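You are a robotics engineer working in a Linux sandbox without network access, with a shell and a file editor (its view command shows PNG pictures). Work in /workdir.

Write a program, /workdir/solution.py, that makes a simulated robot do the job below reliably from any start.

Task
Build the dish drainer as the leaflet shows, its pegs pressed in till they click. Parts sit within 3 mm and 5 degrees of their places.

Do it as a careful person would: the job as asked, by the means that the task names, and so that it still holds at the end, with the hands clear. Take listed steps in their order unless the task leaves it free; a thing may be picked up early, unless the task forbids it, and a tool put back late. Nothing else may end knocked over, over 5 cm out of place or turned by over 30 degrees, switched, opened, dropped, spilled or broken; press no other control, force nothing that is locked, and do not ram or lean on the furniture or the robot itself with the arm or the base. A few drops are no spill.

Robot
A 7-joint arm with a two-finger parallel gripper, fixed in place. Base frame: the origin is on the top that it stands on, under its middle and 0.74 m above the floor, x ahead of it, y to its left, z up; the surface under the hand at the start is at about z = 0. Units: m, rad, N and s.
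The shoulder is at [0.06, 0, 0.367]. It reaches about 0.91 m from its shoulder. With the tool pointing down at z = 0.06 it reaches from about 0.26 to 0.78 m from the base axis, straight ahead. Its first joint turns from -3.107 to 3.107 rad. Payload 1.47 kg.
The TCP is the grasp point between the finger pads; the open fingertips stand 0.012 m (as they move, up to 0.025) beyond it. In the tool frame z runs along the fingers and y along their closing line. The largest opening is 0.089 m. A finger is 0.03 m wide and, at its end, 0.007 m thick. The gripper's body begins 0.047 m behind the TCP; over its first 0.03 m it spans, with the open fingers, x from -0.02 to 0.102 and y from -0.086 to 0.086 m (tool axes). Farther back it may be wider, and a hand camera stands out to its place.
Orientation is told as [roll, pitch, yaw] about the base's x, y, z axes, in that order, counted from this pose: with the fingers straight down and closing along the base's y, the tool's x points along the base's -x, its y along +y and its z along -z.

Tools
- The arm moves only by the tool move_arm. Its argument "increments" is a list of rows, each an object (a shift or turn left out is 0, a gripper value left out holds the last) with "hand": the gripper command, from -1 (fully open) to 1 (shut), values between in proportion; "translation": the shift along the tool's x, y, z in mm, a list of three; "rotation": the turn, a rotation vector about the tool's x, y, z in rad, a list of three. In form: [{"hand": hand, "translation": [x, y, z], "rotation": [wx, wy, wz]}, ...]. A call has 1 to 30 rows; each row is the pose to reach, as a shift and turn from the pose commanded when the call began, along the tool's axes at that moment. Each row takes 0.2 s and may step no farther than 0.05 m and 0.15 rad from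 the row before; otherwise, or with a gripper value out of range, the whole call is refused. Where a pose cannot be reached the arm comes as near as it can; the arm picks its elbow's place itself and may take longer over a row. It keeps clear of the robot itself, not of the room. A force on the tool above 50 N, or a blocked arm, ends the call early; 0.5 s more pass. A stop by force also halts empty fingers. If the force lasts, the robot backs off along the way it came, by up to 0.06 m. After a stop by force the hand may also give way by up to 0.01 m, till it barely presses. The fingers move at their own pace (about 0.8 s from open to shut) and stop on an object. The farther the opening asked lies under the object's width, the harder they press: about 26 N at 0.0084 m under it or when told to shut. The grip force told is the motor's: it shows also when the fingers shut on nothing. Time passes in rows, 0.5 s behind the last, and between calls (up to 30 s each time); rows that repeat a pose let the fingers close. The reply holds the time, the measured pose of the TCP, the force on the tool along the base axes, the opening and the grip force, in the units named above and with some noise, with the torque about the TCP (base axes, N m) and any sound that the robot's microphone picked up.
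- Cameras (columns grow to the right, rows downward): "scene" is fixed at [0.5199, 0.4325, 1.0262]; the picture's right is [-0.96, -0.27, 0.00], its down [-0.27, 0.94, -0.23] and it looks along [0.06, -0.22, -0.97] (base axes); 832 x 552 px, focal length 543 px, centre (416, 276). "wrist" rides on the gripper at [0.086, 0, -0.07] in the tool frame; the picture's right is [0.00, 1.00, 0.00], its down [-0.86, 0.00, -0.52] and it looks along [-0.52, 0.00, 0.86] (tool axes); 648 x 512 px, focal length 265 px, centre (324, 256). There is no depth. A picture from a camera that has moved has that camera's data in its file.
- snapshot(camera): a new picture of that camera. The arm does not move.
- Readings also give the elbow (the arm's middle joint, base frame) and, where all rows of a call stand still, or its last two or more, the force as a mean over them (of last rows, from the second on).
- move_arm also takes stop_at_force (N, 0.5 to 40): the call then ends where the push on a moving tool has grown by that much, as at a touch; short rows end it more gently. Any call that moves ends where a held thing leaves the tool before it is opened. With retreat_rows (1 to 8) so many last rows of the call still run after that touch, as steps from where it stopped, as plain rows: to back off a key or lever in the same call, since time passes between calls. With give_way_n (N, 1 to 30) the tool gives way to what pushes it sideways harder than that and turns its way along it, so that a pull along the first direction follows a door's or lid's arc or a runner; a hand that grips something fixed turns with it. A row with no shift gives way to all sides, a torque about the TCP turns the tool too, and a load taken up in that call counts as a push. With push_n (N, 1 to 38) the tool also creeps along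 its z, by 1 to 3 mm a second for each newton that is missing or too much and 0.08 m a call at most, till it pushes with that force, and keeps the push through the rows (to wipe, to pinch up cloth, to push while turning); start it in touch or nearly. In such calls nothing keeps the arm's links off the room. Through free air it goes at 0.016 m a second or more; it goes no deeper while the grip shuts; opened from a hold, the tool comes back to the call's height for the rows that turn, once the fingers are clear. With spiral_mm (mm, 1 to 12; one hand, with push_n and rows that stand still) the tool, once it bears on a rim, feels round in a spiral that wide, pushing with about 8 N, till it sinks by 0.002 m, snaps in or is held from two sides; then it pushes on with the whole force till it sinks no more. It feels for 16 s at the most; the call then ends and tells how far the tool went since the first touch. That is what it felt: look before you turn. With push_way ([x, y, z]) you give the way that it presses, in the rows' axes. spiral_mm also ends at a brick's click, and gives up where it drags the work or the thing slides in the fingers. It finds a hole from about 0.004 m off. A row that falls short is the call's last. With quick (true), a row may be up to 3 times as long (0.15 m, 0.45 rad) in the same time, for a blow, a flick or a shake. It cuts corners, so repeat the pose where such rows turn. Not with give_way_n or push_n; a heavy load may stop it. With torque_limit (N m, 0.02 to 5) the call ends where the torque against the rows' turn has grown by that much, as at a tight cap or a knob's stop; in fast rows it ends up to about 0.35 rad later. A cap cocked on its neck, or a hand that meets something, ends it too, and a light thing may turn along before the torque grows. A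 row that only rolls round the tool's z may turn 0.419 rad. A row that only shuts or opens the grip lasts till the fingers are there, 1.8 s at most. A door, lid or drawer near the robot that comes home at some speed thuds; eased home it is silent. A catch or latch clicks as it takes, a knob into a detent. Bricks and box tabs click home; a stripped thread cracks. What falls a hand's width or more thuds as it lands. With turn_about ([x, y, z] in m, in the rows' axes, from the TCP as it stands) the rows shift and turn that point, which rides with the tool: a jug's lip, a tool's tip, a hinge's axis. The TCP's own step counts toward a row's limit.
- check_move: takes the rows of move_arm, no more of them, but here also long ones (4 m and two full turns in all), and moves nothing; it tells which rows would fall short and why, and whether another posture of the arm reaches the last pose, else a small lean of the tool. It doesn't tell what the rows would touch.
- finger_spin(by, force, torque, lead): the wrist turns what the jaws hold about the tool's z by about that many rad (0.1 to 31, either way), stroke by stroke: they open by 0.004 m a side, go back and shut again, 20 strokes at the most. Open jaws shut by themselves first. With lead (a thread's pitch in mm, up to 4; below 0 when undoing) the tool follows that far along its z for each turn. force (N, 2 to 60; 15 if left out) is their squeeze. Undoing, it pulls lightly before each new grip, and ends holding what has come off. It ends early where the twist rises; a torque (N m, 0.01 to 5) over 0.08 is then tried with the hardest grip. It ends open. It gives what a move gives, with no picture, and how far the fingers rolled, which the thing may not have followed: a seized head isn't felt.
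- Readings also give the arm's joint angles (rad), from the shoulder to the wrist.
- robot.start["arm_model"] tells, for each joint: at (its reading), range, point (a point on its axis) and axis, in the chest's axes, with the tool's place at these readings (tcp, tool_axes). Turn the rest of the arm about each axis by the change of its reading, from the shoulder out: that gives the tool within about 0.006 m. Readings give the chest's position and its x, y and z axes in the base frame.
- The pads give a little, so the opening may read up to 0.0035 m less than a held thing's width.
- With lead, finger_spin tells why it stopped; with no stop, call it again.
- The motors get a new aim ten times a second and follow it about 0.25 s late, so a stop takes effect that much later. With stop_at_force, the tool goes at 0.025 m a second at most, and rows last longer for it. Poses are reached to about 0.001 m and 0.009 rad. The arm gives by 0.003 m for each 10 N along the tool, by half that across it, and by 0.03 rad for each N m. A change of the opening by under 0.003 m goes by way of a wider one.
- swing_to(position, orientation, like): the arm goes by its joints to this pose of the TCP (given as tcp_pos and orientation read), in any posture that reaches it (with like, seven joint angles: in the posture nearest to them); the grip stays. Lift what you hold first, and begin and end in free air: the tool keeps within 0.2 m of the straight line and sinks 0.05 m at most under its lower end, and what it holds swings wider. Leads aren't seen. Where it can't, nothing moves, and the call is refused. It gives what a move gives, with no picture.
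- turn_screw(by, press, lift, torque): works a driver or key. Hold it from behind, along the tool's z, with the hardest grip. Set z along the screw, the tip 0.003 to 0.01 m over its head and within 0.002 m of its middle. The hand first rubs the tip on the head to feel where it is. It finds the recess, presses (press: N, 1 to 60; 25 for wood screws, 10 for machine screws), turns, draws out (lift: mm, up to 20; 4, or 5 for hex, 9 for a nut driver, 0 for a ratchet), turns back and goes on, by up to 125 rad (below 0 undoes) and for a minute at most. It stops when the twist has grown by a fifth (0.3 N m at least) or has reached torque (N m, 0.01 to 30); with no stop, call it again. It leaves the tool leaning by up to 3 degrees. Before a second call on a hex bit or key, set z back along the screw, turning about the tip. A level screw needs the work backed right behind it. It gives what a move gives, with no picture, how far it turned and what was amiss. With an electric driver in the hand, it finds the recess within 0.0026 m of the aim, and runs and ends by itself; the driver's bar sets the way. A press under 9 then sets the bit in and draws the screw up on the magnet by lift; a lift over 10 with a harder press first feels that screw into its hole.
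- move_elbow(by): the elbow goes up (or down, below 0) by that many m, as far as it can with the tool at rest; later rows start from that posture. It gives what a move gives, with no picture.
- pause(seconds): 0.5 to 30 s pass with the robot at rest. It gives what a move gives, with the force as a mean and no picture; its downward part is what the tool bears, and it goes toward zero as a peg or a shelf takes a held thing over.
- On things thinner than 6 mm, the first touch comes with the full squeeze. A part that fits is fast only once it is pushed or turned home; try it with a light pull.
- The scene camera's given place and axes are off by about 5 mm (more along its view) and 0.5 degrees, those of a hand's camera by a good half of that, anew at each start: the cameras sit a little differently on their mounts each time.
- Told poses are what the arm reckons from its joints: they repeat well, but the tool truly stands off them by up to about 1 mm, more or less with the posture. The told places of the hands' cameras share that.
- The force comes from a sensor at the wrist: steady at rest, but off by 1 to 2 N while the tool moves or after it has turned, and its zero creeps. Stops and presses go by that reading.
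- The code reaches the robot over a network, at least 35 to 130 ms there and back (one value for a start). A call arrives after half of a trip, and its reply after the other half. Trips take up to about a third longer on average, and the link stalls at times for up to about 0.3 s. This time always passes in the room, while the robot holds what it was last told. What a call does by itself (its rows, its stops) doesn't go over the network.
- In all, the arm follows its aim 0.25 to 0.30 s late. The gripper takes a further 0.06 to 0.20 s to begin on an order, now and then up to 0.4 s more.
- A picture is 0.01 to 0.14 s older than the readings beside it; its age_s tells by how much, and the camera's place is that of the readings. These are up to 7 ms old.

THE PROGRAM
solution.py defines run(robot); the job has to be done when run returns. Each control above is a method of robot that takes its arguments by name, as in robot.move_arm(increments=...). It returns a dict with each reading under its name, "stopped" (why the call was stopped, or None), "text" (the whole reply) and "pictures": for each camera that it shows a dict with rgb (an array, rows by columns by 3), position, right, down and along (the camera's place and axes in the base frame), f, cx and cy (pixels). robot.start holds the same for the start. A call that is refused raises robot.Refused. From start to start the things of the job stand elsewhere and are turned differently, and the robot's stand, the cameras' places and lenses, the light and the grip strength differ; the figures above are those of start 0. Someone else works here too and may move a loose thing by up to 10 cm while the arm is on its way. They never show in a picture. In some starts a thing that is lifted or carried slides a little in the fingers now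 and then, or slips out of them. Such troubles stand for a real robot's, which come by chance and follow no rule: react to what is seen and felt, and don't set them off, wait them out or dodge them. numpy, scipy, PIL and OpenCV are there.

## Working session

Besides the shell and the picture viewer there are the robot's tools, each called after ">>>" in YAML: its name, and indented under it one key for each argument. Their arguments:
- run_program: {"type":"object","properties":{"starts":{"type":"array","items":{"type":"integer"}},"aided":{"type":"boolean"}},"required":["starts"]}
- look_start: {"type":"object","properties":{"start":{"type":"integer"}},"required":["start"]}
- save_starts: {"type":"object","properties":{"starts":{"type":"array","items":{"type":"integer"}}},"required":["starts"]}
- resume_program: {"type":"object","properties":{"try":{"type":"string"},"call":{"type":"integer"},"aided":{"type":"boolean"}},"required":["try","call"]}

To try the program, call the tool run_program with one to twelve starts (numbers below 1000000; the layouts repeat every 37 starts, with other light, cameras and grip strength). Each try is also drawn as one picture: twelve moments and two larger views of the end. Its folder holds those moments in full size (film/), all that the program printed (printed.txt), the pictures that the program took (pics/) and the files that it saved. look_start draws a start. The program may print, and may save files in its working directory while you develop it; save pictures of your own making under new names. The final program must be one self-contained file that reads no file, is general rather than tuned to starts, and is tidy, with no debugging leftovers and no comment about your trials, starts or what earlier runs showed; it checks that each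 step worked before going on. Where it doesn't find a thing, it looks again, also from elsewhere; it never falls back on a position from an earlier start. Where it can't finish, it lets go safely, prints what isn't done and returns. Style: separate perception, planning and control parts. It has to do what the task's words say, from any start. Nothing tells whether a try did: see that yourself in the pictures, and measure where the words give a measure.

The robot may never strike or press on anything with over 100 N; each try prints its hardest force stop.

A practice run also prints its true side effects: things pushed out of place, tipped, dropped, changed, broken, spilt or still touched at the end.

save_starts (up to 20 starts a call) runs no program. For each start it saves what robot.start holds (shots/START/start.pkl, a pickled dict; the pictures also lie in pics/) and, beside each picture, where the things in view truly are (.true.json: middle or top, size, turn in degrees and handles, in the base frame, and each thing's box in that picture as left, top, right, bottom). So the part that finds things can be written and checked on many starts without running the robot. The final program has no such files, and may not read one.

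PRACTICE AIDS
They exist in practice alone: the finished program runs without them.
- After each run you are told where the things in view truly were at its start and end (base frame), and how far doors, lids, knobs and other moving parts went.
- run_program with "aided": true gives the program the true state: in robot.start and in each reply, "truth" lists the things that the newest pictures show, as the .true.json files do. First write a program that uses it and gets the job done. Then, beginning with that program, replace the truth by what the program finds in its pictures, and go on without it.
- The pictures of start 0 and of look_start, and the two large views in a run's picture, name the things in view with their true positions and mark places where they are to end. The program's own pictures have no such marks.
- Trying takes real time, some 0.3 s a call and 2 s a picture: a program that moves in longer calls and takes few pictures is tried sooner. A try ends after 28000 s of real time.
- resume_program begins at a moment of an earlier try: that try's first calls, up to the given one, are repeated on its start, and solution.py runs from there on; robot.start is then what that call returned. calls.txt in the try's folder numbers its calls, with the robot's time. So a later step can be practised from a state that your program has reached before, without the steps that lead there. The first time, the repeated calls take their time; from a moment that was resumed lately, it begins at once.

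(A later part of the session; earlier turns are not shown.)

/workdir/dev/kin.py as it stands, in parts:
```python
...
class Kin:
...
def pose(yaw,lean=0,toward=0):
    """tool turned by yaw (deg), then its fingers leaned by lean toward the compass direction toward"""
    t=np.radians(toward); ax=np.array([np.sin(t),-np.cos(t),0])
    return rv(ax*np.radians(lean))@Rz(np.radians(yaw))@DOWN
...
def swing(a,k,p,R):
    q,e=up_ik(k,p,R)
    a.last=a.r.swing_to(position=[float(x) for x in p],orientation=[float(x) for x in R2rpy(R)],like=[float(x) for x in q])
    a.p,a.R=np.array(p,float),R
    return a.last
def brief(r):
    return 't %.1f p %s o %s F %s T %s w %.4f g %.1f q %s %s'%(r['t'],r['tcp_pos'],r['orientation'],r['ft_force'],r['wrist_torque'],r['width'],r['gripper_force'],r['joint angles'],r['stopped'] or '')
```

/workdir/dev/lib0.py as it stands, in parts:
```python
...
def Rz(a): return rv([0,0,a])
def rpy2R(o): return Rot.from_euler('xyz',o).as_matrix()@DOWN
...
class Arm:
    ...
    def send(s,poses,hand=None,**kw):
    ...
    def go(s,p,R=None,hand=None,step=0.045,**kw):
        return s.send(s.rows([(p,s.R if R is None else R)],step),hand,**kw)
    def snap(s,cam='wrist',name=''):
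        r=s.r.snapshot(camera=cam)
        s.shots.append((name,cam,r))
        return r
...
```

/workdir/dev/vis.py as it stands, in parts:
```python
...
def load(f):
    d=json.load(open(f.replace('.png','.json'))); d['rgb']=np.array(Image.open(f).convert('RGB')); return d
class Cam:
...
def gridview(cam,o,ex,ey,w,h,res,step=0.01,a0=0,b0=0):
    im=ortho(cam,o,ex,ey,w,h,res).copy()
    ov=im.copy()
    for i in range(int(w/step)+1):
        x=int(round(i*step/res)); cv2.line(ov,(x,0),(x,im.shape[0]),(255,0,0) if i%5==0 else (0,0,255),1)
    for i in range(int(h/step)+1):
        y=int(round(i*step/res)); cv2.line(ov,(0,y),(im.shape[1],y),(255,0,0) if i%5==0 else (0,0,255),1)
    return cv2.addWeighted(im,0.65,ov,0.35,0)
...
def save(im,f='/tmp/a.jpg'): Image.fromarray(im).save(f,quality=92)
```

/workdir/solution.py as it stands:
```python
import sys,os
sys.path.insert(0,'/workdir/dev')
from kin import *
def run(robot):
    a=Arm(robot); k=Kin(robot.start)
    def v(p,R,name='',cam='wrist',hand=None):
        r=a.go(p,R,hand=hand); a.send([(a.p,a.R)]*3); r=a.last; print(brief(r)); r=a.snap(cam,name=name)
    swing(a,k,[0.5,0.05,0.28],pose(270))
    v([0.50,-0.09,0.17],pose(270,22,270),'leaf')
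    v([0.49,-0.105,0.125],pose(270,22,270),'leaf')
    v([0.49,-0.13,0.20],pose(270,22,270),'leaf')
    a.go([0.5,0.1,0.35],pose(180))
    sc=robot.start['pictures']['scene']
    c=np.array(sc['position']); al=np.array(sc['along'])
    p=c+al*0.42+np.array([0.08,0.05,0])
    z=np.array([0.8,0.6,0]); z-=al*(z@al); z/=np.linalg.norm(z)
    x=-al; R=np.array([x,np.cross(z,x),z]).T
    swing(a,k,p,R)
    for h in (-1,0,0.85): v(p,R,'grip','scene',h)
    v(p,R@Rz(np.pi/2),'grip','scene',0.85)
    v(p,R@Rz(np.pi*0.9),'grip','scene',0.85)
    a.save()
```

>>> run_program:
  starts: [0]

```text
start 0: the program ran to its end; ended at 31 s after 27 calls; force stops 0; side effects: none; picture: runs/005_start0/film.png
truly, at the start (base frame, m): slotted rail middle [0.33, 0.13, 0.022], turned -90.0 degrees; slotted rail middle [0.272, 0.13, 0.022], turned -90.0 degrees; plate fin middle [0.87, 0.145, 0.048], turned -180.0 degrees; plate fin middle [0.836, 0.145, 0.048], turned -180.0 degrees; plate fin middle [0.802, 0.145, 0.048], turned -180.0 degrees; plate fin middle [0.768, 0.145, 0.048], turned -180.0 degrees; plate fin middle [0.734, 0.145, 0.048], turned -180.0 degrees; cutlery pot middle [0.198, 0.105, 0.056], turned -180.0 degrees; cup peg middle [0.43, 0.282, 0.054], turned -180.0 degrees; cup peg middle [0.372, 0.282, 0.054], turned -180.0 degrees; cup peg middle [0.314, 0.282, 0.054], turned -180.0 degrees; cup peg middle [0.256, 0.282, 0.054], turned -180.0 degrees; cup peg middle [0.198, 0.282, 0.054], turned -180.0 degrees; drainer base middle [0.53, 0.13, 0.024], turned -180.0 degrees; grey work board middle [0.53, 0.165, 0.016], turned -180.0 degrees; dish drainer leaflet middle [0.487, -0.188, 0.133], turned 167.0 degrees
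truly, at the end (base frame, m): slotted rail middle [0.33, 0.13, 0.022], turned -90.0 degrees; slotted rail middle [0.272, 0.13, 0.022], turned -90.0 degrees; plate fin middle [0.87, 0.145, 0.048], turned -180.0 degrees; plate fin middle [0.836, 0.145, 0.048], turned -180.0 degrees; plate fin middle [0.802, 0.145, 0.048], turned -180.0 degrees; plate fin middle [0.768, 0.145, 0.048], turned -180.0 degrees; plate fin middle [0.734, 0.145, 0.048], turned -180.0 degrees; cutlery pot middle [0.198, 0.105, 0.056], turned -180.0 degrees; cup peg middle [0.43, 0.282, 0.054], turned -180.0 degrees; cup peg middle [0.372, 0.282, 0.054], turned -180.0 degrees; cup peg middle [0.314, 0.282, 0.054], turned -180.0 degrees; cup peg middle [0.256, 0.282, 0.054], turned -180.0 degrees; cup peg middle [0.198, 0.282, 0.054], turned -180.0 degrees
t 5.0 p [0.5001, -0.0896, 0.1701] o [-0.002, -0.388, -1.569] F [-1.4, 3.0, -2.8] T [-0.58, -0.18, 0.08] w 0.0888 g 0.0 q [0.08, 0.201, -0.152, 2.325, -0.588, 0.679, -1.168] 
t 7.3 p [0.4898, -0.1048, 0.1247] o [-0.002, -0.388, -1.569] F [-1.3, 3.0, -2.7] T [-0.58, -0.17, 0.09] w 0.0888 g 0.1 q [0.061, 0.3, -0.188, 2.358, -0.674, 0.545, -1.101] 
t 9.7 p [0.4897, -0.1298, 0.2002] o [-0.002, -0.388, -1.569] F [-1.3, 3.1, -2.9] T [-0.59, -0.17, 0.09] w 0.0888 g 0.0 q [0.016, 0.112, -0.178, 2.344, -0.576, 0.709, -1.286] 
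t 17.4 p [0.6267, 0.3889, 0.6173] o [1.203, 1.337, -1.304] F [0.7, 3.6, -1.7] T [0.08, -0.16, -0.39] w 0.0888 g 0.1 q [0.6, 0.148, -0.051, 1.89, -0.202, -0.393, -0.03] 
t 20.1 p [0.6267, 0.3889, 0.6172] o [1.203, 1.337, -1.304] F [0.4, 3.6, -1.8] T [0.09, -0.17, -0.42] w 0.0448 g 0.1 q [0.6, 0.148, -0.051, 1.89, -0.202, -0.393, -0.03] 
t 22.5 p [0.6267, 0.3889, 0.6172] o [1.203, 1.337, -1.304] F [0.5, 3.5, -1.9] T [0.1, -0.18, -0.39] w 0.0072 g 0.1 q [0.6, 0.148, -0.051, 1.89, -0.202, -0.393, -0.03] 
t 26.9 p [0.6264, 0.3893, 0.6173] o [-1.489, 0.217, 2.215] F [-0.4, 3.5, -2.4] T [0.14, -0.26, -0.48] w 0.0072 g 0.0 q [0.267, 0.157, 0.361, 1.899, 0.005, -0.394, 1.293] 
t 30.5 p [0.6268, 0.3889, 0.6175] o [-1.414, -1.028, 2.063] F [-0.9, 2.1, -1.4] T [0.09, -0.18, -0.35] w 0.0072 g 0.1 q [-0.03, 0.19, 0.74, 1.89, 0.215, -0.398, 2.285]
```

```bash
cd /workdir; cat > /tmp/o.py <<'E'
import sys; sys.path.insert(0,'/workdir/dev')
from vis import *
from lib0 import rpy2R
S=pickle.load(open('runs/005_start0/shots.pkl','rb'))
im=Image.fromarray(S[1][2]['pictures']['wrist']['rgb']).rotate(180).crop((100,150,600,512)).resize((1000,724),Image.LANCZOS)
im2=Image.fromarray(S[2][2]['pictures']['wrist']['rgb']).rotate(180).crop((100,150,550,512)).resize((900,724),Image.LANCZOS)
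save(np.hstack([np.array(im),np.array(im2)]),'/tmp/b.jpg')
out=[]
for i,(p,o) in zip((3,5,6,7),[([0.6267, 0.3889, 0.6173],[1.203, 1.337, -1.304])]*2+[([0.6264, 0.3893, 0.6173],[-1.489, 0.217, 2.215]),([0.6268, 0.3889, 0.6175],[-1.414, -1.028, 2.063])]):
    c=Cam(S[i][2]['pictures']['scene']); R=rpy2R(o); p=np.array(p)
    ex=R[:,1] if i!=6 else R[:,0]
    out.append(gridview(c,p-ex*0.15-R[:,2]*0.25,ex,R[:,2],0.3,0.3,0.0004))
save(np.vstack([np.hstack(out[:2]),np.hstack(out[2:])]))
E
python3 /tmp/o.py
```

```text
(no output)
```

View /tmp/a.jpg

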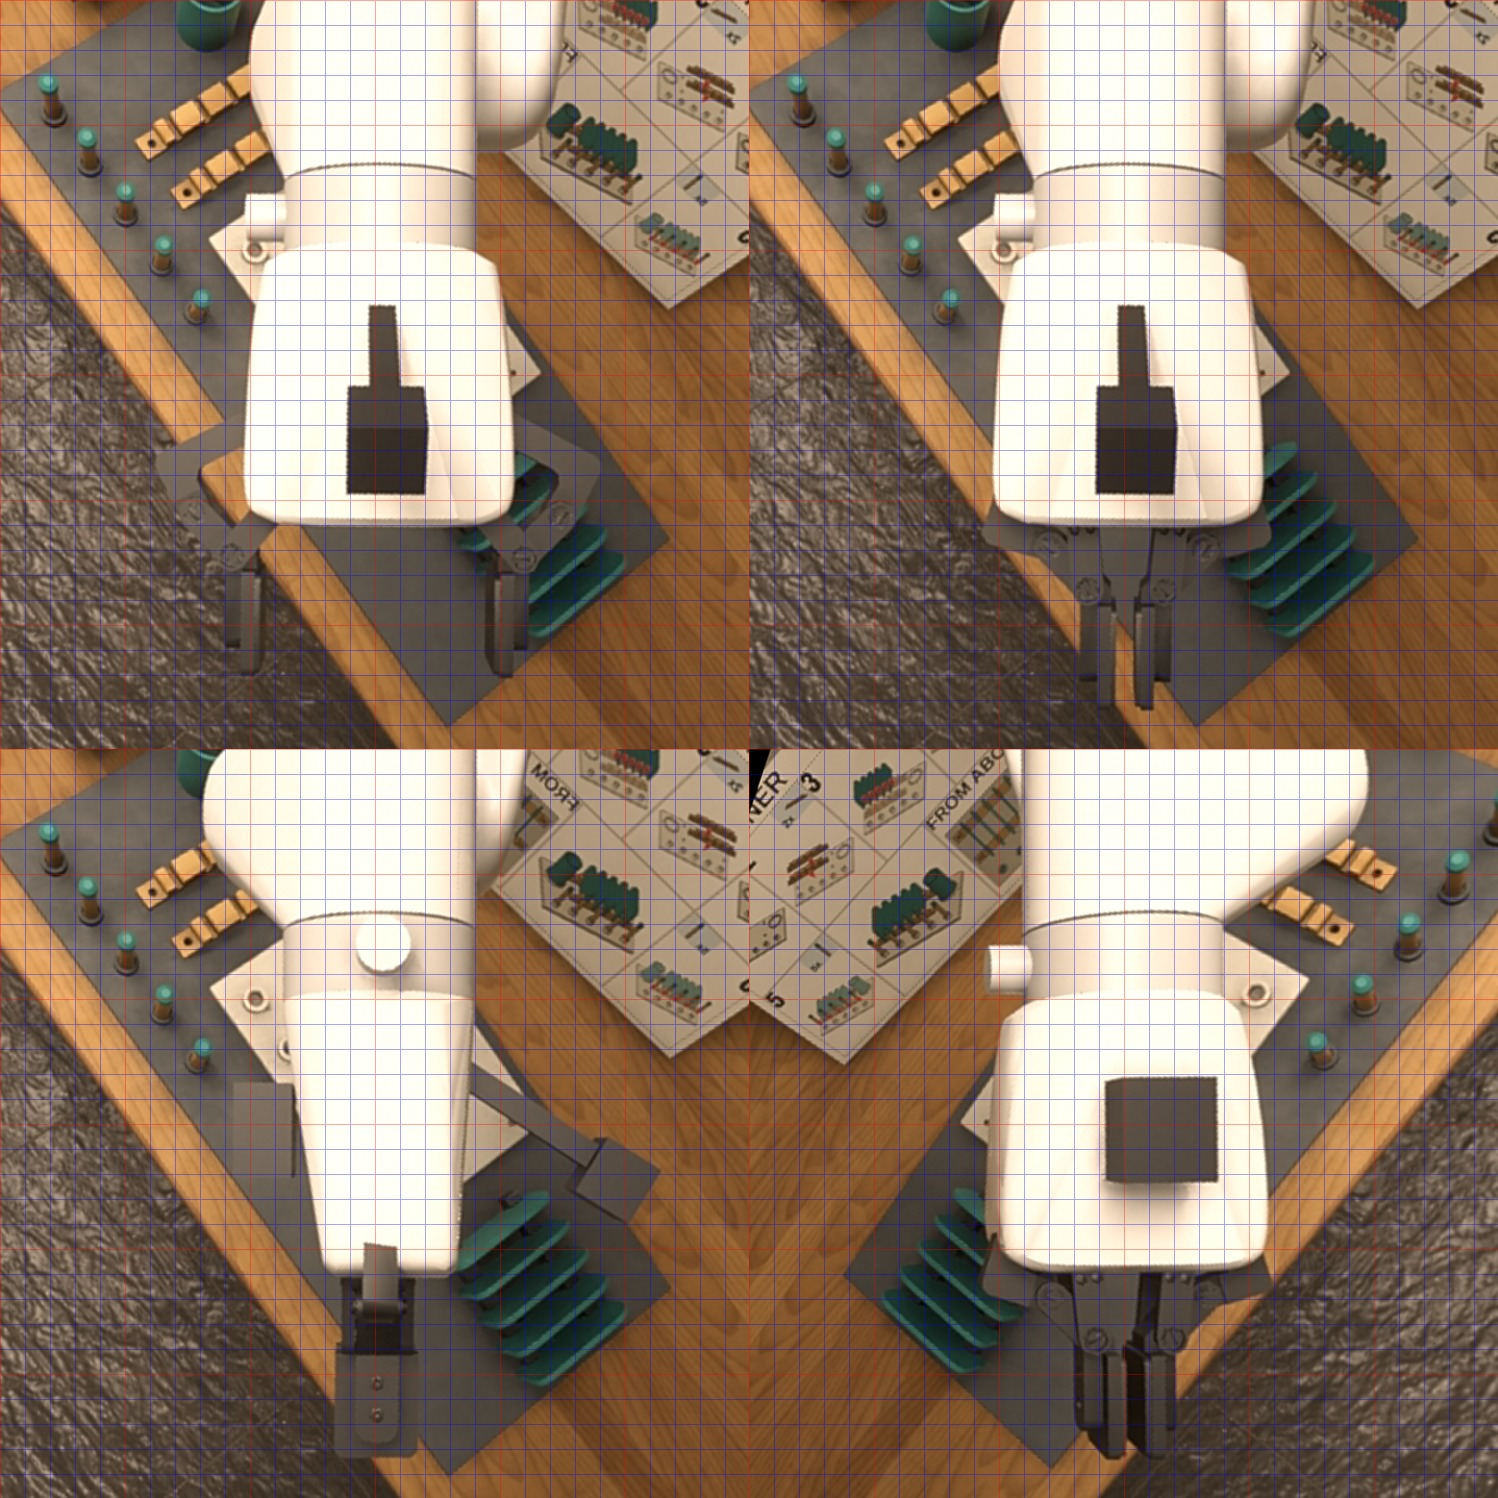

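View /tmp/b.jpg

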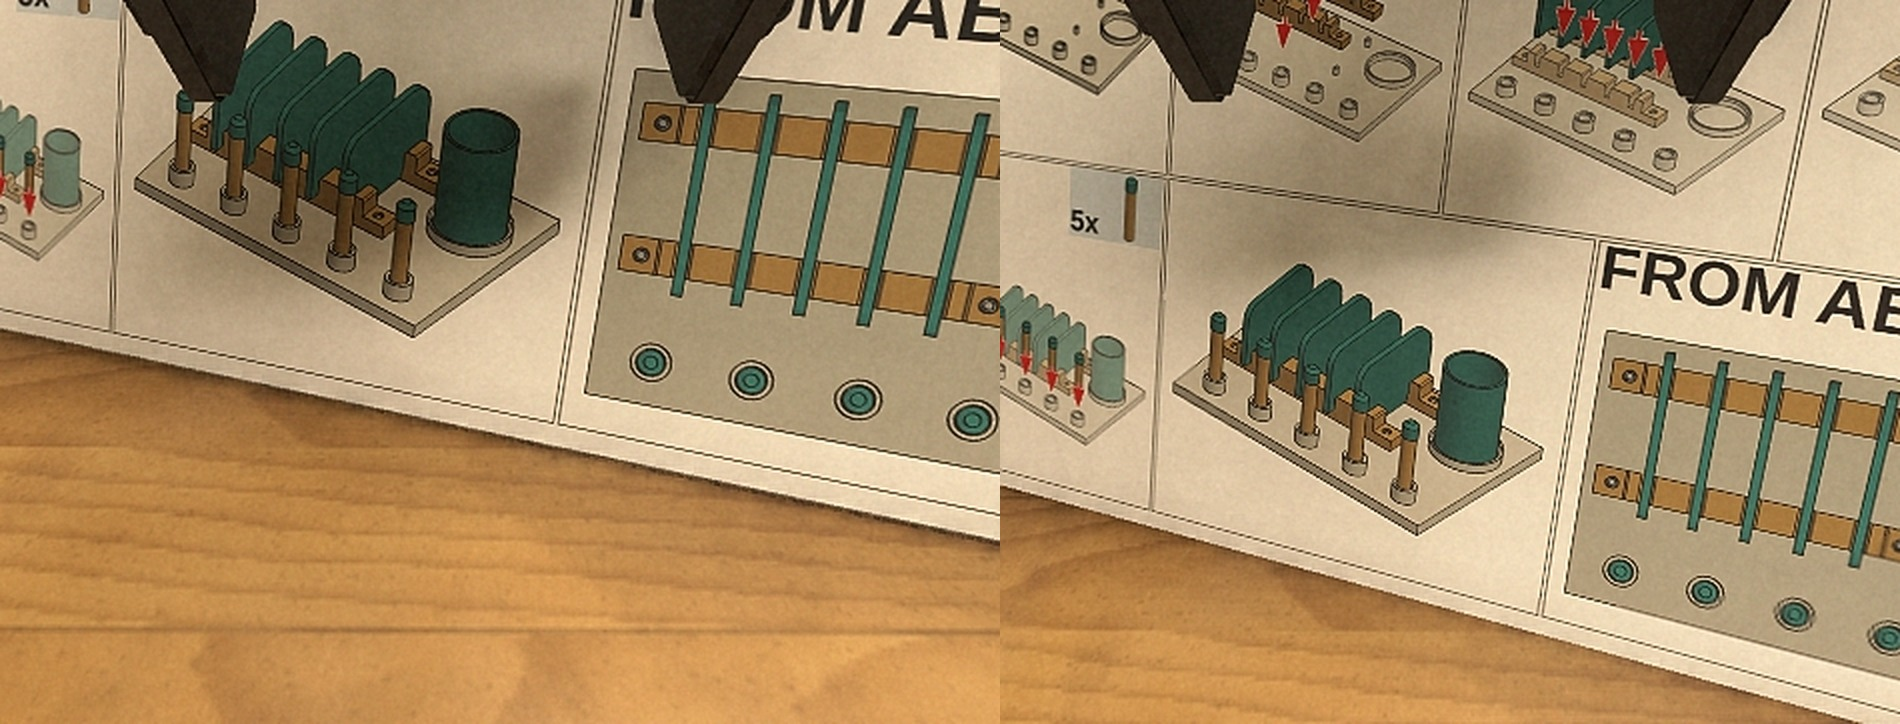

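```bash
cd /workdir; cat > /tmp/o.py <<'E'
import sys; sys.path.insert(0,'/workdir/dev')
from vis import *
S=pickle.load(open('runs/005_start0/shots.pkl','rb'))
im=np.array(Image.fromarray(S[1][2]['pictures']['wrist']['rgb']).rotate(180))
# crop coords (2x) -> image
f=lambda x,y:(100+x/2,150+y/2)
o=np.array(f(348,215)); ey=(np.array(f(559,219))-np.array(f(413,324)))/0.204; ez=np.array(f(404,203))-np.array(f(398,280)); ez=ez/0.075
i,j=np.meshgrid(np.arange(900),np.arange(700))
uv=(o+(i[...,None]*0.0002-0.03)*ey+(0.115-j[...,None]*0.0002)*ez).astype(np.float32)
a=cv2.remap(im,uv[...,0],uv[...,1],cv2.INTER_CUBIC)
save(np.clip(a*1.6,0,255).astype(np.uint8))
E
python3 /tmp/o.py
```

```text
(no output)
```

View /tmp/a.jpg

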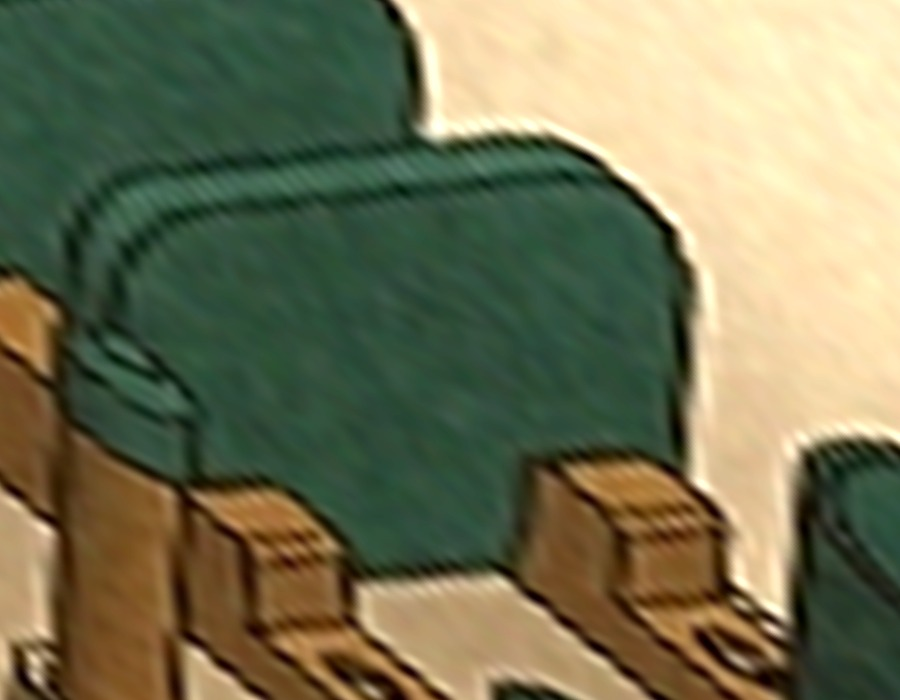

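```bash
cd /workdir; cat > dev/exp1.py <<'E'
import sys,os
sys.path.insert(0,'/workdir/dev')
from kin import *
def H(w): return 1-2*w/0.0888
def run(robot):
    a=Arm(robot); k=Kin(robot.start)
    T=robot.start['truth']
    by=[t for t in T if t['name']=='plate fin'][0]['centre'][1]-0.015
    def log(n,r=None):
        r=r or a.last
        extra=[l for l in r['text'].split('\n') if not l.startswith(('t:','tcp_pos','orient','ft_','wrist_t','width','gripper_f','joint','elbow','chest'))]
        print(n,brief(r),extra)
    def grip(h): a.send([(a.p,a.R)],hand=h); log('grip')
    def look(name):
        r=a.snap(name=name); p=a.p
        for t in r['truth']:
            if t['name']==name and np.linalg.norm(np.array(t['centre'])-p)<0.075: print('    truth',t['centre'],t['yaw'],t['tilt'],'rel',np.round((np.array(t['centre'])-p)@a.R*1000,1))
    def down(d,f=8):
        a.go(a.p+[0,0,-d],step=0.004,stop_at_force=f); log('down')
    V=np.array
    swing(a,k,[0.42,by,0.25],pose(180))
    # rails
    for x,off,ty in ((0.33,0,-0.071),(0.272,0.034,0.009)):
        a.go([x,by+off,0.15],pose(90),hand=H(0.04)); a.go([x,by+off,0.039]); log('at rail'); grip(1)
        a.go(a.p+[0,0,0.03]); log('lift'); look('slotted rail')
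        a.go([0.33,by+off,0.09]); a.go([0.45,by,0.09]); 
        a.go([0.57-off,by+ty,0.09],pose(180)); a.go([0.57-off,by+ty,0.068]); log('over'); look('slotted rail')
        down(0.02); look('slotted rail'); grip(H(0.04)); a.go(a.p+[0,0,0.1]); 
    # fins
    for i,lean in enumerate((0,0,8,17,26)):
        x=0.734+0.034*i; R=pose(90,lean,0); z=R[:,2]
        d=0.02 if lean==0 else 0.012
        g=V([x,by+0.015,0.087])+z*(d-0.0247)
        a.go([0.66,by+0.015,0.15],pose(90),hand=H(0.02)); a.go(g-z*0.03,R); a.go(g,step=0.01,stop_at_force=10); log('at fin %d'%i); look('plate fin'); grip(1); look('plate fin')
        a.go(a.p+V([-0.002 if lean else 0,0,0.03]),step=0.004,stop_at_force=30); log('lift'); look('plate fin')
        a.go(a.p+V([-0.01 if lean else 0,0,0.01])); 
        zt=0.103+0.0247-d
        a.go([0.502+0.034*i,by-0.031,zt+0.03],pose(90)); a.go([0.502+0.034*i,by-0.031,zt+0.021]); log('over'); look('plate fin')
        down(0.026); look('plate fin'); grip(H(0.02)); a.go(a.p+[0,0,0.04])
    # pot
    R=pose(180,28,180); g=V([0.198,by-0.025,0.088])
    a.go([0.4,by,0.18],pose(180),hand=-1); a.go(g-R[:,2]*0.07,R); a.go(g,step=0.02); log('at pot'); look('cutlery pot'); grip(1)
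    a.go(a.p+[0,0,0.035]); log('lift'); look('cutlery pot')
    a.go([0.418,by-0.038,0.123],Rz(np.pi/2)@R); log('over'); look('cutlery pot'); down(0.027); look('cutlery pot'); grip(-1); a.go(a.p-a.R[:,2]*0.07)
    # pegs
    for i in range(5):
        x=0.43-0.058*i; lean=0 if i<4 else 12
        R=pose(180,lean,180)
        a.go([x+0.01,by+0.152,0.15],R,hand=H(0.04)); a.go([x,by+0.152,0.092]); log('at peg'); grip(1)
        a.go(a.p+[0,0,0.04]); log('lift'); look('cup peg')
        sx=0.646-0.058*i
        a.go([x+0.05,by+0.12,0.132]);a.go([sx,by+0.12,0.132]); a.go([sx,by+0.074,0.128]); log('over'); look('cup peg')
        down(0.03,8); look('cup peg'); down(0.01,30); look('cup peg'); grip(H(0.04)); a.go(a.p+[0,0,0.06])
    a.go([0.5,by,0.25],pose(90)); a.snap()
    a.save()
E
echo "import sys; sys.path.insert(0,'/workdir/dev')
from exp1 import run" > solution.py
```

```text
(no output)
```

>>> run_program:
  starts: [0]
  aided: true

```text
start 0: the program ran to its end; ended at 227 s after 199 calls; force stops 0; side effects: none; picture: runs/006_start0/film.png
truly, at the start (base frame, m): slotted rail middle [0.33, 0.13, 0.022], turned -90.0 degrees; slotted rail middle [0.272, 0.13, 0.022], turned -90.0 degrees; plate fin middle [0.87, 0.145, 0.048], turned -180.0 degrees; plate fin middle [0.836, 0.145, 0.048], turned -180.0 degrees; plate fin middle [0.802, 0.145, 0.048], turned -180.0 degrees; plate fin middle [0.768, 0.145, 0.048], turned -180.0 degrees; plate fin middle [0.734, 0.145, 0.048], turned -180.0 degrees; cutlery pot middle [0.198, 0.105, 0.056], turned -180.0 degrees; cup peg middle [0.43, 0.282, 0.054], turned -180.0 degrees; cup peg middle [0.372, 0.282, 0.054], turned -180.0 degrees; cup peg middle [0.314, 0.282, 0.054],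 turned -180.0 degrees; cup peg middle [0.256, 0.282, 0.054], turned -180.0 degrees; cup peg middle [0.198, 0.282, 0.054], turned -180.0 degrees; drainer base middle [0.53, 0.13, 0.024], turned -180.0 degrees; grey work board middle [0.53, 0.165, 0.016], turned -180.0 degrees; dish drainer leaflet middle [0.487, -0.188, 0.133], turned 167.0 degrees
truly, at the end (base frame, m): slotted rail middle [0.57, 0.058, 0.037], turned 0.0 degrees; slotted rail middle [0.57, 0.139, 0.037], turned 0.0 degrees; plate fin middle [0.637, 0.099, 0.066], turned -180.0 degrees; plate fin middle [0.604, 0.098, 0.066], turned 180.0 degrees; plate fin middle [0.57, 0.099, 0.066], turned 180.0 degrees; plate fin middle [0.535, 0.099, 0.066], turned 180.0 degrees; plate fin middle [0.502, 0.099, 0.066], turned 180.0 degrees; cutlery pot middle [0.422, 0.085, 0.075], turned -81.0 degrees; cup peg middle [0.647, 0.204, 0.07], turned -180.0 degrees; cup peg middle [0.589, 0.204, 0.069], turned 180.0 degrees; cup peg middle [0.53, 0.204, 0.069], turned 180.0 degrees; cup peg middle [0.473, 0.204, 0.069], turned -180.0 degrees; cup peg middle [0.415, 0.204, 0.069], turned -179.0 degrees; drainer base middle [0.53, 0.13, 0.024], turned 180.0 degrees; grey work board middle [0.53, 0.165, 0.016], turned -180.0 degrees; dish drainer leaflet middle [0.487, -0.188, 0.133], turned 167.0 degrees
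0.01, 0.02, -0.01]
width: 0.0157
gripper_force: 25.6
joint angles: [-0.347, 0.49, 0.817, 2.286, -0.396, 0.749, 0.764]
elbow: [0.2329, -0.0219, 0.609]
joints allow a turn about the tool's z of: [2.618, -4.363]
chest position: [0.0001, -0.0, 0.367]
chest axes: [[1.0, 0.0, -0.0001], [0.0, 1.0, 0.0], [0.0001, 0.0, 1.0]]
stopped in row 7: the force on the tool changed by as much as was asked; the commanded pose now lies on the row's line, as far along as the tool got
down t 220.4 p [0.4134, 0.2042, 0.109] o [0.005, -0.211, -3.142] F [-0.1, -0.5, -6.6] T [0.01, 0.02, -0.01] w 0.0157 g 25.6 q [-0.347, 0.49, 0.817, 2.286, -0.396, 0.749, 0.764] stopped in row 7: the force on the tool changed by as much as was asked; the commanded pose now lies on the row's line, as far along as the tool got ["stopped in row 7: the force on the tool changed by as much as was asked; the commanded pose now lies on the row's line, as far along as the tool got"]
    truth [0.473, 0.204, 0.069] -180.0 2 rel [66.7  0.  26.6]
    truth [0.414, 0.204, 0.071] -180.0 0 rel [ 8.5  0.  37. ]
!! t: 221.7
tcp_pos: [0.4167, 0.2052, 0.1066]
orientation: [0.007, -0.204, -3.141]
ft_force: [-1.4, -1.8, 10.5]
wrist_torque: [-0.12, 0.08, -0.01]
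width: 0.0157
gripper_force: 25.6
joint angles: [-0.333, 0.501, 0.803, 2.276, -0.408, 0.744, 0.773]
elbow: [0.2359, -0.0208, 0.6061]
joints allow a turn about the tool's z of: [2.618, -4.363]
chest position: [0.0001, -0.0, 0.367]
chest axes: [[1.0, 0.0, 0.0001], [0.0, 1.0, 0.0001], [-0.0001, -0.0001, 1.0]]
heard: snap
down t 221.7 p [0.4167, 0.2052, 0.1066] o [0.007, -0.204, -3.141] F [-1.4, -1.8, 10.5] T [-0.12, 0.08, -0.01] w 0.0157 g 25.6 q [-0.333, 0.501, 0.803, 2.276, -0.408, 0.744, 0.773]  ['heard: snap']
    truth [0.473, 0.204, 0.069] -180.0 2 rel [62.7  1.1 25.4]
    truth [0.416, 0.205, 0.069] -179.0 2 rel [ 6.9 -0.1 37. ]
grip t 223.4 p [0.4168, 0.2052, 0.1066] o [0.007, -0.206, -3.14] F [-0.1, 0.1, -0.1] T [-0.01, -0.02, 0.0] w 0.0400 g 0.0 q [-0.332, 0.501, 0.801, 2.276, -0.408, 0.744, 0.771]  ['mean force: [-0.42, -0.11, -0.05]']
!! t: 224.4
tcp_pos: [0.414, 0.2034, 0.1619]
orientation: [0.002, -0.206, -3.141]
ft_force: [0.1, -0.1, 0.3]
wrist_torque: [-0.01, 0.0, 0.01]
width: 0.04
gripper_force: 0.1
joint angles: [-0.45, 0.335, 0.939, 2.29, -0.232, 0.85, 0.658]
elbow: [0.192, -0.016, 0.634]
joints allow a turn about the tool's z of: [2.618, -4.363]
chest position: [0.0001, -0.0, 0.367]
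chest axes: [[1.0, 0.0, 0.0], [0.0, 1.0, 0.0], [0.0, 0.0, 1.0]]
```

```bash
cd /workdir; grep -E '^(at |grip t|lift|over|down|    truth)' runs/006_start0/printed.txt | sed -e 's/ q \[[^]]*\]//' -e 's/the force on the tool changed.*got"/F/' | cut -c1-190 | awk '!/truth/ || ($0 ~ /rel \[ *-?[0-9]\.|rel \[ *-?3[0-9]\.[0-9] +-?0/ )' | head -130
```

```text
at rail t 8.3 p [0.3308, 0.1306, 0.0395] o [0.0, 0.001, 1.572] F [-1.0, 3.2, -2.7] T [-0.48, -0.13, 0.0] w 0.0397 g 0.0  []
grip t 9.5 p [0.3301, 0.1306, 0.0396] o [0.0, 0.001, 1.572] F [-1.3, 3.9, -2.2] T [-0.71, -0.14, -0.01] w 0.0221 g 25.7  ['mean force: [-1.08, 3.25, -2.28]']
lift t 10.3 p [0.3298, 0.1299, 0.0685] o [0.002, 0.001, 1.571] F [-0.9, 3.3, -3.5] T [-0.51, -0.12, 0.01] w 0.0221 g 26.0  []
    truth [0.33, 0.13, 0.051] -90.0 0 rel [ 0.  0. 18.]
    truth [0.272, 0.13, 0.022] -90.0 0 rel [-0. 58. 47.]
over t 16.2 p [0.5697, 0.059, 0.0676] o [0.002, 0.0, 3.138] F [-1.4, 4.7, -4.3] T [-0.71, -0.19, 0.0] w 0.0221 g 26.0  []
    truth [0.569, 0.059, 0.05] 0.0 0 rel [-1.  0. 18.]
down t 18.2 p [0.5709, 0.0584, 0.0544] o [0.002, 0.002, 3.138] F [-0.4, -0.4, -0.5] T [-0.04, -0.02, 0.06] w 0.0221 g 26.1 stopped in row 6: F]
    truth [0.57, 0.058, 0.037] 0.0 0 rel [-0.9  0.4 17.4]
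grip t 19.4 p [0.5696, 0.0588, 0.0545] o [0.002, 0.002, 3.138] F [0.0, 0.0, 0.1] T [0.0, 0.0, 0.0] w 0.0403 g 0.1  ['mean force: [-0.02, -0.08, 0.1]']
at rail t 25.6 p [0.2705, 0.1636, 0.0395] o [0.002, -0.004, 1.573] F [0.7, -1.6, 0.8] T [0.24, 0.08, 0.01] w 0.0403 g 0.1  []
grip t 26.8 p [0.2706, 0.1638, 0.0395] o [0.002, -0.002, 1.573] F [0.5, -1.2, 0.9] T [0.17, 0.06, 0.01] w 0.0221 g 25.6  ['mean force: [0.45, -1.41, 0.99]']
lift t 27.6 p [0.2698, 0.163, 0.0701] o [0.002, -0.002, 1.573] F [0.6, -1.5, 0.4] T [0.25, 0.07, 0.0] w 0.0221 g 26.0  []
over t 35.3 p [0.5342, 0.1394, 0.0685] o [-0.003, 0.002, -3.138] F [0.4, -0.1, -0.6] T [0.02, 0.09, 0.0] w 0.0221 g 25.9  []
down t 36.7 p [0.5353, 0.1394, 0.0648] o [-0.002, 0.0, -3.136] F [0.7, -1.1, -0.1] T [-0.02, 0.03, 0.06] w 0.0221 g 25.9 stopped in row 4: F]
    truth [0.569, 0.139, 0.047] 0.0 0 rel [33.7  0.6 17.8]
grip t 37.9 p [0.5347, 0.1392, 0.0651] o [-0.002, 0.0, -3.136] F [-0.1, -0.1, -0.1] T [0.01, -0.02, 0.0] w 0.0403 g 0.0  ['mean force: [0.22, -0.25, -0.08]']
at fin 0 t 46.5 p [0.7333, 0.1445, 0.0913] o [0.0, -0.002, 1.569] F [-0.2, 0.1, 0.3] T [-0.02, -0.03, 0.0] w 0.0203 g 0.1  []
    truth [0.768, 0.145, 0.048] -180.0 0 rel [  0.  -34.   43.7]
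    truth [0.734, 0.145, 0.048] -180.0 0 rel [ 0.   0.  43.7]
grip t 47.8 p [0.7335, 0.1445, 0.0914] o [0.0, -0.002, 1.569] F [0.2, 0.2, 0.1] T [-0.03, -0.07, 0.02] w 0.0061 g 24.8  ['mean force: [-0.01, 0.08, 0.21]']
    truth [0.768, 0.145, 0.048] -180.0 0 rel [  0.  -34.   43.7]
    truth [0.733, 0.145, 0.048] 180.0 0 rel [ 0.   1.  43.7]
lift t 50.0 p [0.7333, 0.1445, 0.1211] o [0.0, -0.002, 1.569] F [0.0, -0.2, -0.7] T [0.03, 0.0, 0.0] w 0.0061 g 24.9  []
    truth [0.733, 0.145, 0.078] 180.0 0 rel [ 0.   1.  43.7]
over t 53.7 p [0.502, 0.0991, 0.1289] o [0.0, -0.002, 1.569] F [0.1, 0.1, -0.3] T [-0.02, 0.0, 0.01] w 0.0061 g 25.1  []
    truth [0.502, 0.1, 0.086] 180.0 0 rel [-1.   0.  42.7]
down t 55.9 p [0.5019, 0.0985, 0.1094] o [0.0, -0.002, 1.569] F [-0.3, -0.5, 0.6] T [-0.01, 0.03, 0.0] w 0.0061 g 25.2 stopped in row 7: F]
    truth [0.502, 0.099, 0.066] 180.0 0 rel [-0.4 -0.1 43.4]
grip t 57.1 p [0.5017, 0.0996, 0.1095] o [0.0, -0.002, 1.569] F [0.0, -0.1, 0.0] T [0.01, -0.01, 0.0] w 0.0200 g 0.0  ['mean force: [-0.04, -0.13, -0.04]']
at fin 1 t 62.9 p [0.7674, 0.1456, 0.0909] o [0.0, -0.002, 1.569] F [-0.2, 0.1, 0.0] T [-0.02, -0.02, 0.01] w 0.0200 g 0.0  []
    truth [0.802, 0.145, 0.048] -180.0 0 rel [  0.  -34.   43.7]
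    truth [0.768, 0.145, 0.048] -180.0 0 rel [ 0.  -0.  43.7]
grip t 64.1 p [0.7674, 0.1457, 0.0906] o [0.0, -0.002, 1.569] F [0.1, 0.0, 0.2] T [0.0, -0.04, 0.02] w 0.0061 g 25.5  ['mean force: [0.05, 0.01, 0.11]']
    truth [0.802, 0.145, 0.048] 180.0 0 rel [  0.  -34.   43.7]
    truth [0.767, 0.145, 0.048] 180.0 0 rel [ 0.   1.  43.7]
lift t 66.4 p [0.7673, 0.1463, 0.1204] o [0.002, -0.002, 1.569] F [0.2, 0.2, -0.6] T [-0.02, 0.03, 0.0] w 0.0061 g 25.1  []
    truth [0.767, 0.145, 0.078] 180.0 0 rel [ 0.   1.  43.7]
over t 70.8 p [0.5361, 0.1007, 0.1282] o [0.002, 0.004, 1.571] F [-0.1, 0.1, -0.4] T [-0.01, -0.01, 0.0] w 0.0061 g 24.8  []
    truth [0.536, 0.1, 0.082] 180.0 0 rel [-1.   0.  46.7]
    truth [0.501, 0.099, 0.066] 180.0 0 rel [ 0.  35.  62.7]
down t 72.7 p [0.5363, 0.1001, 0.1127] o [0.002, 0.002, 1.571] F [0.1, -0.4, 0.5] T [0.05, 0.04, 0.0] w 0.0061 g 25.2 stopped in row 6: F]
    truth [0.536, 0.099, 0.066] 180.0 0 rel [ 1.   0.2 46.7]
    truth [0.502, 0.099, 0.066] 180.0 0 rel [ 1.  34.2 46.8]
grip t 73.7 p [0.5362, 0.1001, 0.1126] o [0.002, 0.002, 1.571] F [0.1, -0.2, -0.1] T [0.02, 0.02, 0.0] w 0.0200 g 0.0  ['mean force: [0.26, -0.18, -0.04]']
at fin 2 t 80.3 p [0.7992, 0.1446, 0.0987] o [-0.14, 0.002, 1.571] F [0.0, 0.1, 0.2] T [-0.01, 0.0, 0.01] w 0.0200 g 0.1  []
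    truth [0.836, 0.145, 0.048] 180.0 0 rel [  0.  -28.2  56.1]
    truth [0.802, 0.145, 0.048] 180.0 0 rel [ 0.   5.4 51.3]
grip t 81.6 p [0.7974, 0.1443, 0.0991] o [-0.129, 0.003, 1.571] F [-3.3, -0.9, 1.4] T [0.03, 0.26, 0.01] w 0.0067 g 25.2  ['mean force: [-1.69, -0.19, 0.9]']
    truth [0.836, 0.145, 0.048] -180.0 0 rel [  0.  -28.2  56.1]
    truth [0.801, 0.145, 0.048] -180.0 3 rel [ 0.   6.4 51.2]
lift t 84.0 p [0.7974, 0.145, 0.1288] o [-0.139, 0.002, 1.571] F [-0.3, 0.2, -0.7] T [-0.02, -0.03, -0.01] w 0.0061 g 25.9  []
    truth [0.804, 0.146, 0.078] -180.0 7 rel [-1.   1.5 51.9]
over t 88.9 p [0.5695, 0.0985, 0.1366] o [0.0, 0.0, 1.569] F [-0.3, -0.1, -0.5] T [-0.02, -0.04, 0.01] w 0.0061 g 25.9  []
    truth [0.569, 0.1, 0.085] 180.0 1 rel [-1.   1.  51.7]
down t 91.1 p [0.5707, 0.0983, 0.117] o [0.0, 0.002, 1.569] F [-0.3, -0.8, 0.5] T [-0.05, 0.07, 0.0] w 0.0061 g 25.2 stopped in row 7: F]
    truth [0.57, 0.099, 0.066] 180.0 1 rel [-0.8  0.7 51. ]
    truth [0.535, 0.099, 0.066] -180.0 0 rel [-0.7 35.7 51. ]
grip t 92.4 p [0.5703, 0.0992, 0.117] o [0.0, 0.002, 1.569] F [-0.1, -0.3, -0.1] T [0.05, -0.02, 0.0] w 0.0200 g 0.2  ['mean force: [-0.03, -0.46, 0.04]']
at fin 3 t 98.5 p [0.8312, 0.146, 0.0997] o [-0.295, -0.002, 1.572] F [0.1, 0.0, 0.0] T [-0.01, 0.01, 0.0] w 0.0200 g 0.1  []
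    truth [0.87, 0.145, 0.048] -180.0 0 rel [  0.  -21.1  59.9]
    truth [0.836, 0.145, 0.048] -180.0 0 rel [ 0.  11.4 50. ]
grip t 99.8 p [0.8293, 0.1463, 0.0993] o [-0.287, -0.002, 1.572] F [-2.7, -0.1, 1.5] T [-0.03, 0.27, -0.03] w 0.0083 g 25.7  ['mean force: [-1.41, -0.05, 0.88]']
    truth [0.87, 0.145, 0.048] -180.0 0 rel [  1.5 -24.5  60.7]
    truth [0.835, 0.145, 0.048] -180.0 2 rel [ 1.4  9.1 50.8]
lift t 102.0 p [0.8285, 0.1462, 0.1286] o [-0.295, -0.002, 1.572] F [0.1, -0.1, -1.0] T [0.02, 0.0, 0.01] w 0.0061 g 25.7  []
    truth [0.844, 0.145, 0.078] -180.0 18 rel [ 1.4 -1.5 53.9]
over t 105.7 p [0.6041, 0.0988, 0.1374] o [-0.014, -0.002, 1.569] F [-0.2, -0.1, -0.8] T [0.02, -0.03, 0.01] w 0.0061 g 25.2  []
    truth [0.605, 0.098, 0.084] 180.0 2 rel [ 1.2 -0.4 52.7]
down t 107.1 p [0.6049, 0.0983, 0.1347] o [-0.012, -0.003, 1.569] F [0.1, 0.0, -0.5] T [-0.01, 0.01, 0.0] w 0.0061 g 25.7 stopped in row 4: F]
    truth [0.605, 0.097, 0.082] 180.0 0 rel [ 1.5  0.5 52.7]
grip t 108.4 p [0.6042, 0.0982, 0.135] o [-0.014, -0.002, 1.569] F [0.0, -0.1, -0.1] T [0.01, 0.0, 0.0] w 0.0200 g 0.1  ['mean force: [-0.05, 0.02, -0.24]']
at fin 4 t 114.6 p [0.8634, 0.1449, 0.0994] o [-0.45, 0.002, 1.572] F [0.0, -0.1, -0.1] T [0.01, -0.01, 0.0] w 0.0200 g 0.0  []
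    truth [0.87, 0.145, 0.048] -180.0 0 rel [ 0.  17.1 47.8]
grip t 115.8 p [0.8621, 0.1449, 0.0996] o [-0.443, 0.002, 1.573] F [-2.7, -0.1, 0.9] T [-0.03, 0.19, -0.06] w 0.0099 g 25.7  ['mean force: [-1.77, -0.2, 0.6]']
    truth [0.87, 0.145, 0.048] -180.0 0 rel [ 0.  17.1 47.8]
lift t 118.1 p [0.8619, 0.145, 0.1285] o [-0.448, 0.002, 1.573] F [-0.1, -0.2, -0.4] T [0.03, 0.0, 0.01] w 0.0061 g 24.8  []
    truth [0.886, 0.145, 0.078] -180.0 27 rel [ 0.   0.9 55.6]
over t 122.5 p [0.637, 0.0994, 0.137] o [0.004, 0.002, 1.573] F [-0.5, -0.1, -0.5] T [0.01, -0.09, 0.01] w 0.0061 g 25.7  []
    truth [0.637, 0.099, 0.081] -180.0 1 rel [ 0.   1.  55.7]
down t 124.5 p [0.6384, 0.0991, 0.1222] o [0.002, 0.002, 1.573] F [0.5, 0.5, 0.2] T [0.0, -0.05, -0.02] w 0.0061 g 25.2 stopped in row 7: F]
    truth [0.638, 0.099, 0.066] -180.0 1 rel [-0.   0.3 56.2]
    truth [0.604, 0.098, 0.066] 180.0 0 rel [ 0.9 34.3 56.3]
grip t 125.8 p [0.6373, 0.0988, 0.1221] o [0.002, 0.002, 1.573] F [0.0, -0.1, -0.1] T [0.02, -0.01, 0.0] w 0.0200 g 0.0  ['mean force: [0.18, 0.03, 0.07]']
at pot t 132.5 p [0.1971, 0.1049, 0.088] o [0.004, -0.492, 3.14] F [-0.6, 1.0, -1.0] T [-0.13, -0.01, 0.08] w 0.0888 g 0.0  []
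grip t 134.5 p [0.197, 0.1048, 0.088] o [0.002, -0.492, 3.14] F [-1.0, 0.8, -0.7] T [-0.1, -0.03, 0.08] w 0.0579 g 26.0  ['mean force: [-0.97, 0.85, -0.64]']
lift t 135.3 p [0.1972, 0.1048, 0.1227] o [0.002, -0.492, 3.14] F [-1.0, 0.9, -1.8] T [-0.12, -0.04, 0.07] w 0.0579 g 25.5  []
over t 138.6 p [0.417, 0.0924, 0.123] o [-0.003, -0.489, -1.571] F [-0.4, -0.5, -0.5] T [0.08, -0.05, 0.04] w 0.0579 g 26.2  []
down t 140.3 p [0.4168, 0.0926, 0.1128] o [-0.005, -0.487, -1.573] F [-0.2, 0.4, 0.5] T [-0.02, 0.04, 0.0] w 0.0579 g 25.6 stopped in row 5: F]
grip t 141.6 p [0.4168, 0.0925, 0.1128] o [-0.005, -0.487, -1.573] F [0.1, 0.2, -0.2] T [-0.04, 0.01, -0.01] w 0.0888 g 0.1  ['mean force: [0.12, 0.18, -0.03]']
at peg t 147.3 p [0.4303, 0.2807, 0.0927] o [0.003, 0.003, -3.136] F [-0.1, 1.8, -0.9] T [-0.28, 0.0, -0.02] w 0.0403 g 0.1  []
grip t 148.5 p [0.4303, 0.2809, 0.0927] o [0.003, 0.003, -3.136] F [-0.2, 1.8, -1.0] T [-0.22, -0.01, -0.01] w 0.0157 g 25.7  ['mean force: [-0.13, 1.68, -1.0]']
lift t 149.3 p [0.4292, 0.2808, 0.1318] o [0.003, 0.005, -3.136] F [0.0, 1.5, -1.0] T [-0.23, 0.0, -0.02] w 0.0157 g 26.1  []
    truth [0.43, 0.281, 0.094] -180.0 1 rel [ 0.  1. 38.]
over t 152.9 p [0.6457, 0.2038, 0.1291] o [0.003, 0.003, -3.136] F [0.0, 1.9, -0.8] T [-0.29, 0.0, -0.01] w 0.0157 g 25.8  []
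    truth [0.646, 0.204, 0.09] -180.0 1 rel [ 0.  0. 38.]
down t 155.2 p [0.6462, 0.2044, 0.1084] o [0.003, 0.0, -3.136] F [-0.5, 0.1, -5.0] T [0.03, 0.05, 0.01] w 0.0157 g 26.1 stopped in row 8: F]
    truth [0.646, 0.204, 0.07] -180.0 0 rel [-0.2  0.3 38.4]
down t 156.5 p [0.6484, 0.205, 0.108] o [0.003, 0.009, -3.137] F [-1.0, -1.1, 6.2] T [-0.08, 0.09, -0.01] w 0.0157 g 25.9  []
    truth [0.647, 0.204, 0.07] -180.0 2 rel [-1.7  0.9 38. ]
grip t 158.2 p [0.6484, 0.205, 0.108] o [0.003, 0.011, -3.137] F [-0.3, 0.0, 0.0] T [0.0, -0.04, 0.0] w 0.0400 g 0.0  ['mean force: [-0.37, -0.17, -0.22]']
at peg t 162.2 p [0.3726, 0.2821, 0.0925] o [0.002, -0.002, -3.142] F [-0.2, 0.1, 0.0] T [-0.02, -0.03, 0.0] w 0.0400 g 0.1  []
grip t 163.6 p [0.3726, 0.282, 0.0925] o [0.002, -0.002, -3.142] F [0.1, -0.2, 0.1] T [0.03, 0.02, 0.01] w 0.0157 g 26.2  ['mean force: [-0.14, -0.18, 0.08]']
lift t 164.4 p [0.3728, 0.2817, 0.1321] o [0.002, -0.002, -3.14] F [0.1, -0.2, 0.1] T [0.01, 0.0, 0.0] w 0.0157 g 26.1  []
    truth [0.373, 0.282, 0.094] -180.0 0 rel [ 1.  0. 38.]
over t 168.9 p [0.5878, 0.2048, 0.1272] o [0.002, -0.002, -3.142] F [0.0, -0.2, -0.1] T [0.03, 0.01, 0.01] w 0.0157 g 26.0  []
    truth [0.587, 0.205, 0.089] -180.0 0 rel [-1. -1. 39.]
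down t 171.1 p [0.5886, 0.2046, 0.1102] o [0.002, 0.0, -3.14] F [0.7, 0.0, -3.1] T [0.01, -0.11, 0.01] w 0.0157 g 25.5 stopped in row 7: F]
    truth [0.588, 0.204, 0.072] 180.0 0 rel [-0.6  0.5 38.2]
down t 172.3 p [0.5896, 0.2048, 0.1071] o [0.001, 0.002, 3.142] F [-1.3, -1.6, 7.2] T [-0.04, 0.12, 0.0] w 0.0157 g 25.5  ['heard: snap']
    truth [0.589, 0.204, 0.069] 180.0 1 rel [-0.7  0.8 38.1]
grip t 174.0 p [0.5896, 0.2048, 0.107] o [0.001, 0.002, 3.142] F [0.0, -0.2, -0.1] T [0.03, 0.01, 0.0] w 0.0400 g 0.0  ['mean force: [0.0, -0.23, -0.09]']
at peg t 178.9 p [0.3153, 0.2819, 0.0918] o [0.002, -0.002, -3.14] F [0.2, -0.2, 0.0] T [0.04, 0.03, 0.0] w 0.0400 g 0.0  []
grip t 180.3 p [0.3156, 0.2816, 0.0913] o [0.002, -0.002, -3.142] F [0.0, -0.3, -0.1] T [0.05, 0.01, 0.0] w 0.0157 g 25.7  ['mean force: [0.08, -0.34, -0.1]']
lift t 181.2 p [0.3154, 0.2816, 0.1309] o [0.002, 0.0, -3.142] F [0.1, -0.1, 0.0] T [0.03, 0.02, 0.0] w 0.0157 g 26.1  []
    truth [0.314, 0.282, 0.094] 180.0 0 rel [-0.  0. 38.]
over t 185.6 p [0.53, 0.2047, 0.1278] o [0.002, 0.0, -3.142] F [0.0, 0.0, -0.3] T [0.0, 0.0, 0.0] w 0.0157 g 25.9  []
    truth [0.529, 0.205, 0.091] -180.0 0 rel [-1. -1. 37.]
down t 187.8 p [0.5306, 0.2045, 0.1093] o [0.002, 0.002, -3.142] F [1.3, -0.2, -3.3] T [0.04, -0.07, 0.0] w 0.0157 g 25.6 stopped in row 8: F]
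    truth [0.53, 0.204, 0.072] 180.0 1 rel [-0.7  0.4 37.3]
down t 189.1 p [0.5323, 0.2051, 0.1058] o [0.005, 0.002, -3.142] F [-1.3, -1.7, 8.8] T [-0.13, 0.06, 0.01] w 0.0157 g 25.7  ['heard: snap']
    truth [0.531, 0.205, 0.069] 180.0 1 rel [-1.4 -0.1 36.8]
grip t 190.7 p [0.5322, 0.2051, 0.1057] o [0.005, 0.002, 3.142] F [-0.2, 0.0, 0.0] T [-0.01, -0.04, 0.0] w 0.0400 g 0.0  ['mean force: [-0.28, -0.06, 0.02]']
at peg t 195.8 p [0.2567, 0.281, 0.0925] o [-0.003, 0.002, 3.142] F [0.3, -0.2, -0.1] T [0.02, 0.01, 0.01] w 0.0400 g 0.1  []
grip t 197.0 p [0.2563, 0.281, 0.0922] o [-0.004, 0.002, -3.142] F [0.0, 0.0, 0.1] T [-0.01, 0.01, 0.0] w 0.0157 g 25.4  ['mean force: [0.01, -0.1, 0.08]']
lift t 197.9 p [0.2561, 0.2804, 0.1321] o [-0.002, 0.0, -3.142] F [-0.1, 0.2, 0.0] T [-0.03, 0.0, 0.0] w 0.0157 g 25.9  []
    truth [0.256, 0.281, 0.094] -180.0 1 rel [ 0.  1. 38.]
over t 201.4 p [0.472, 0.2038, 0.128] o [-0.004, 0.002, -3.142] F [-0.1, -0.2, -0.1] T [0.03, 0.0, 0.0] w 0.0157 g 25.4  []
    truth [0.472, 0.204, 0.09] -180.0 1 rel [ 0.  0. 38.]
down t 203.5 p [0.4723, 0.2039, 0.1094] o [-0.003, 0.002, 3.141] F [0.3, 0.8, -6.5] T [0.01, -0.08, 0.0] w 0.0157 g 26.0 stopped in row 7: F]
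```

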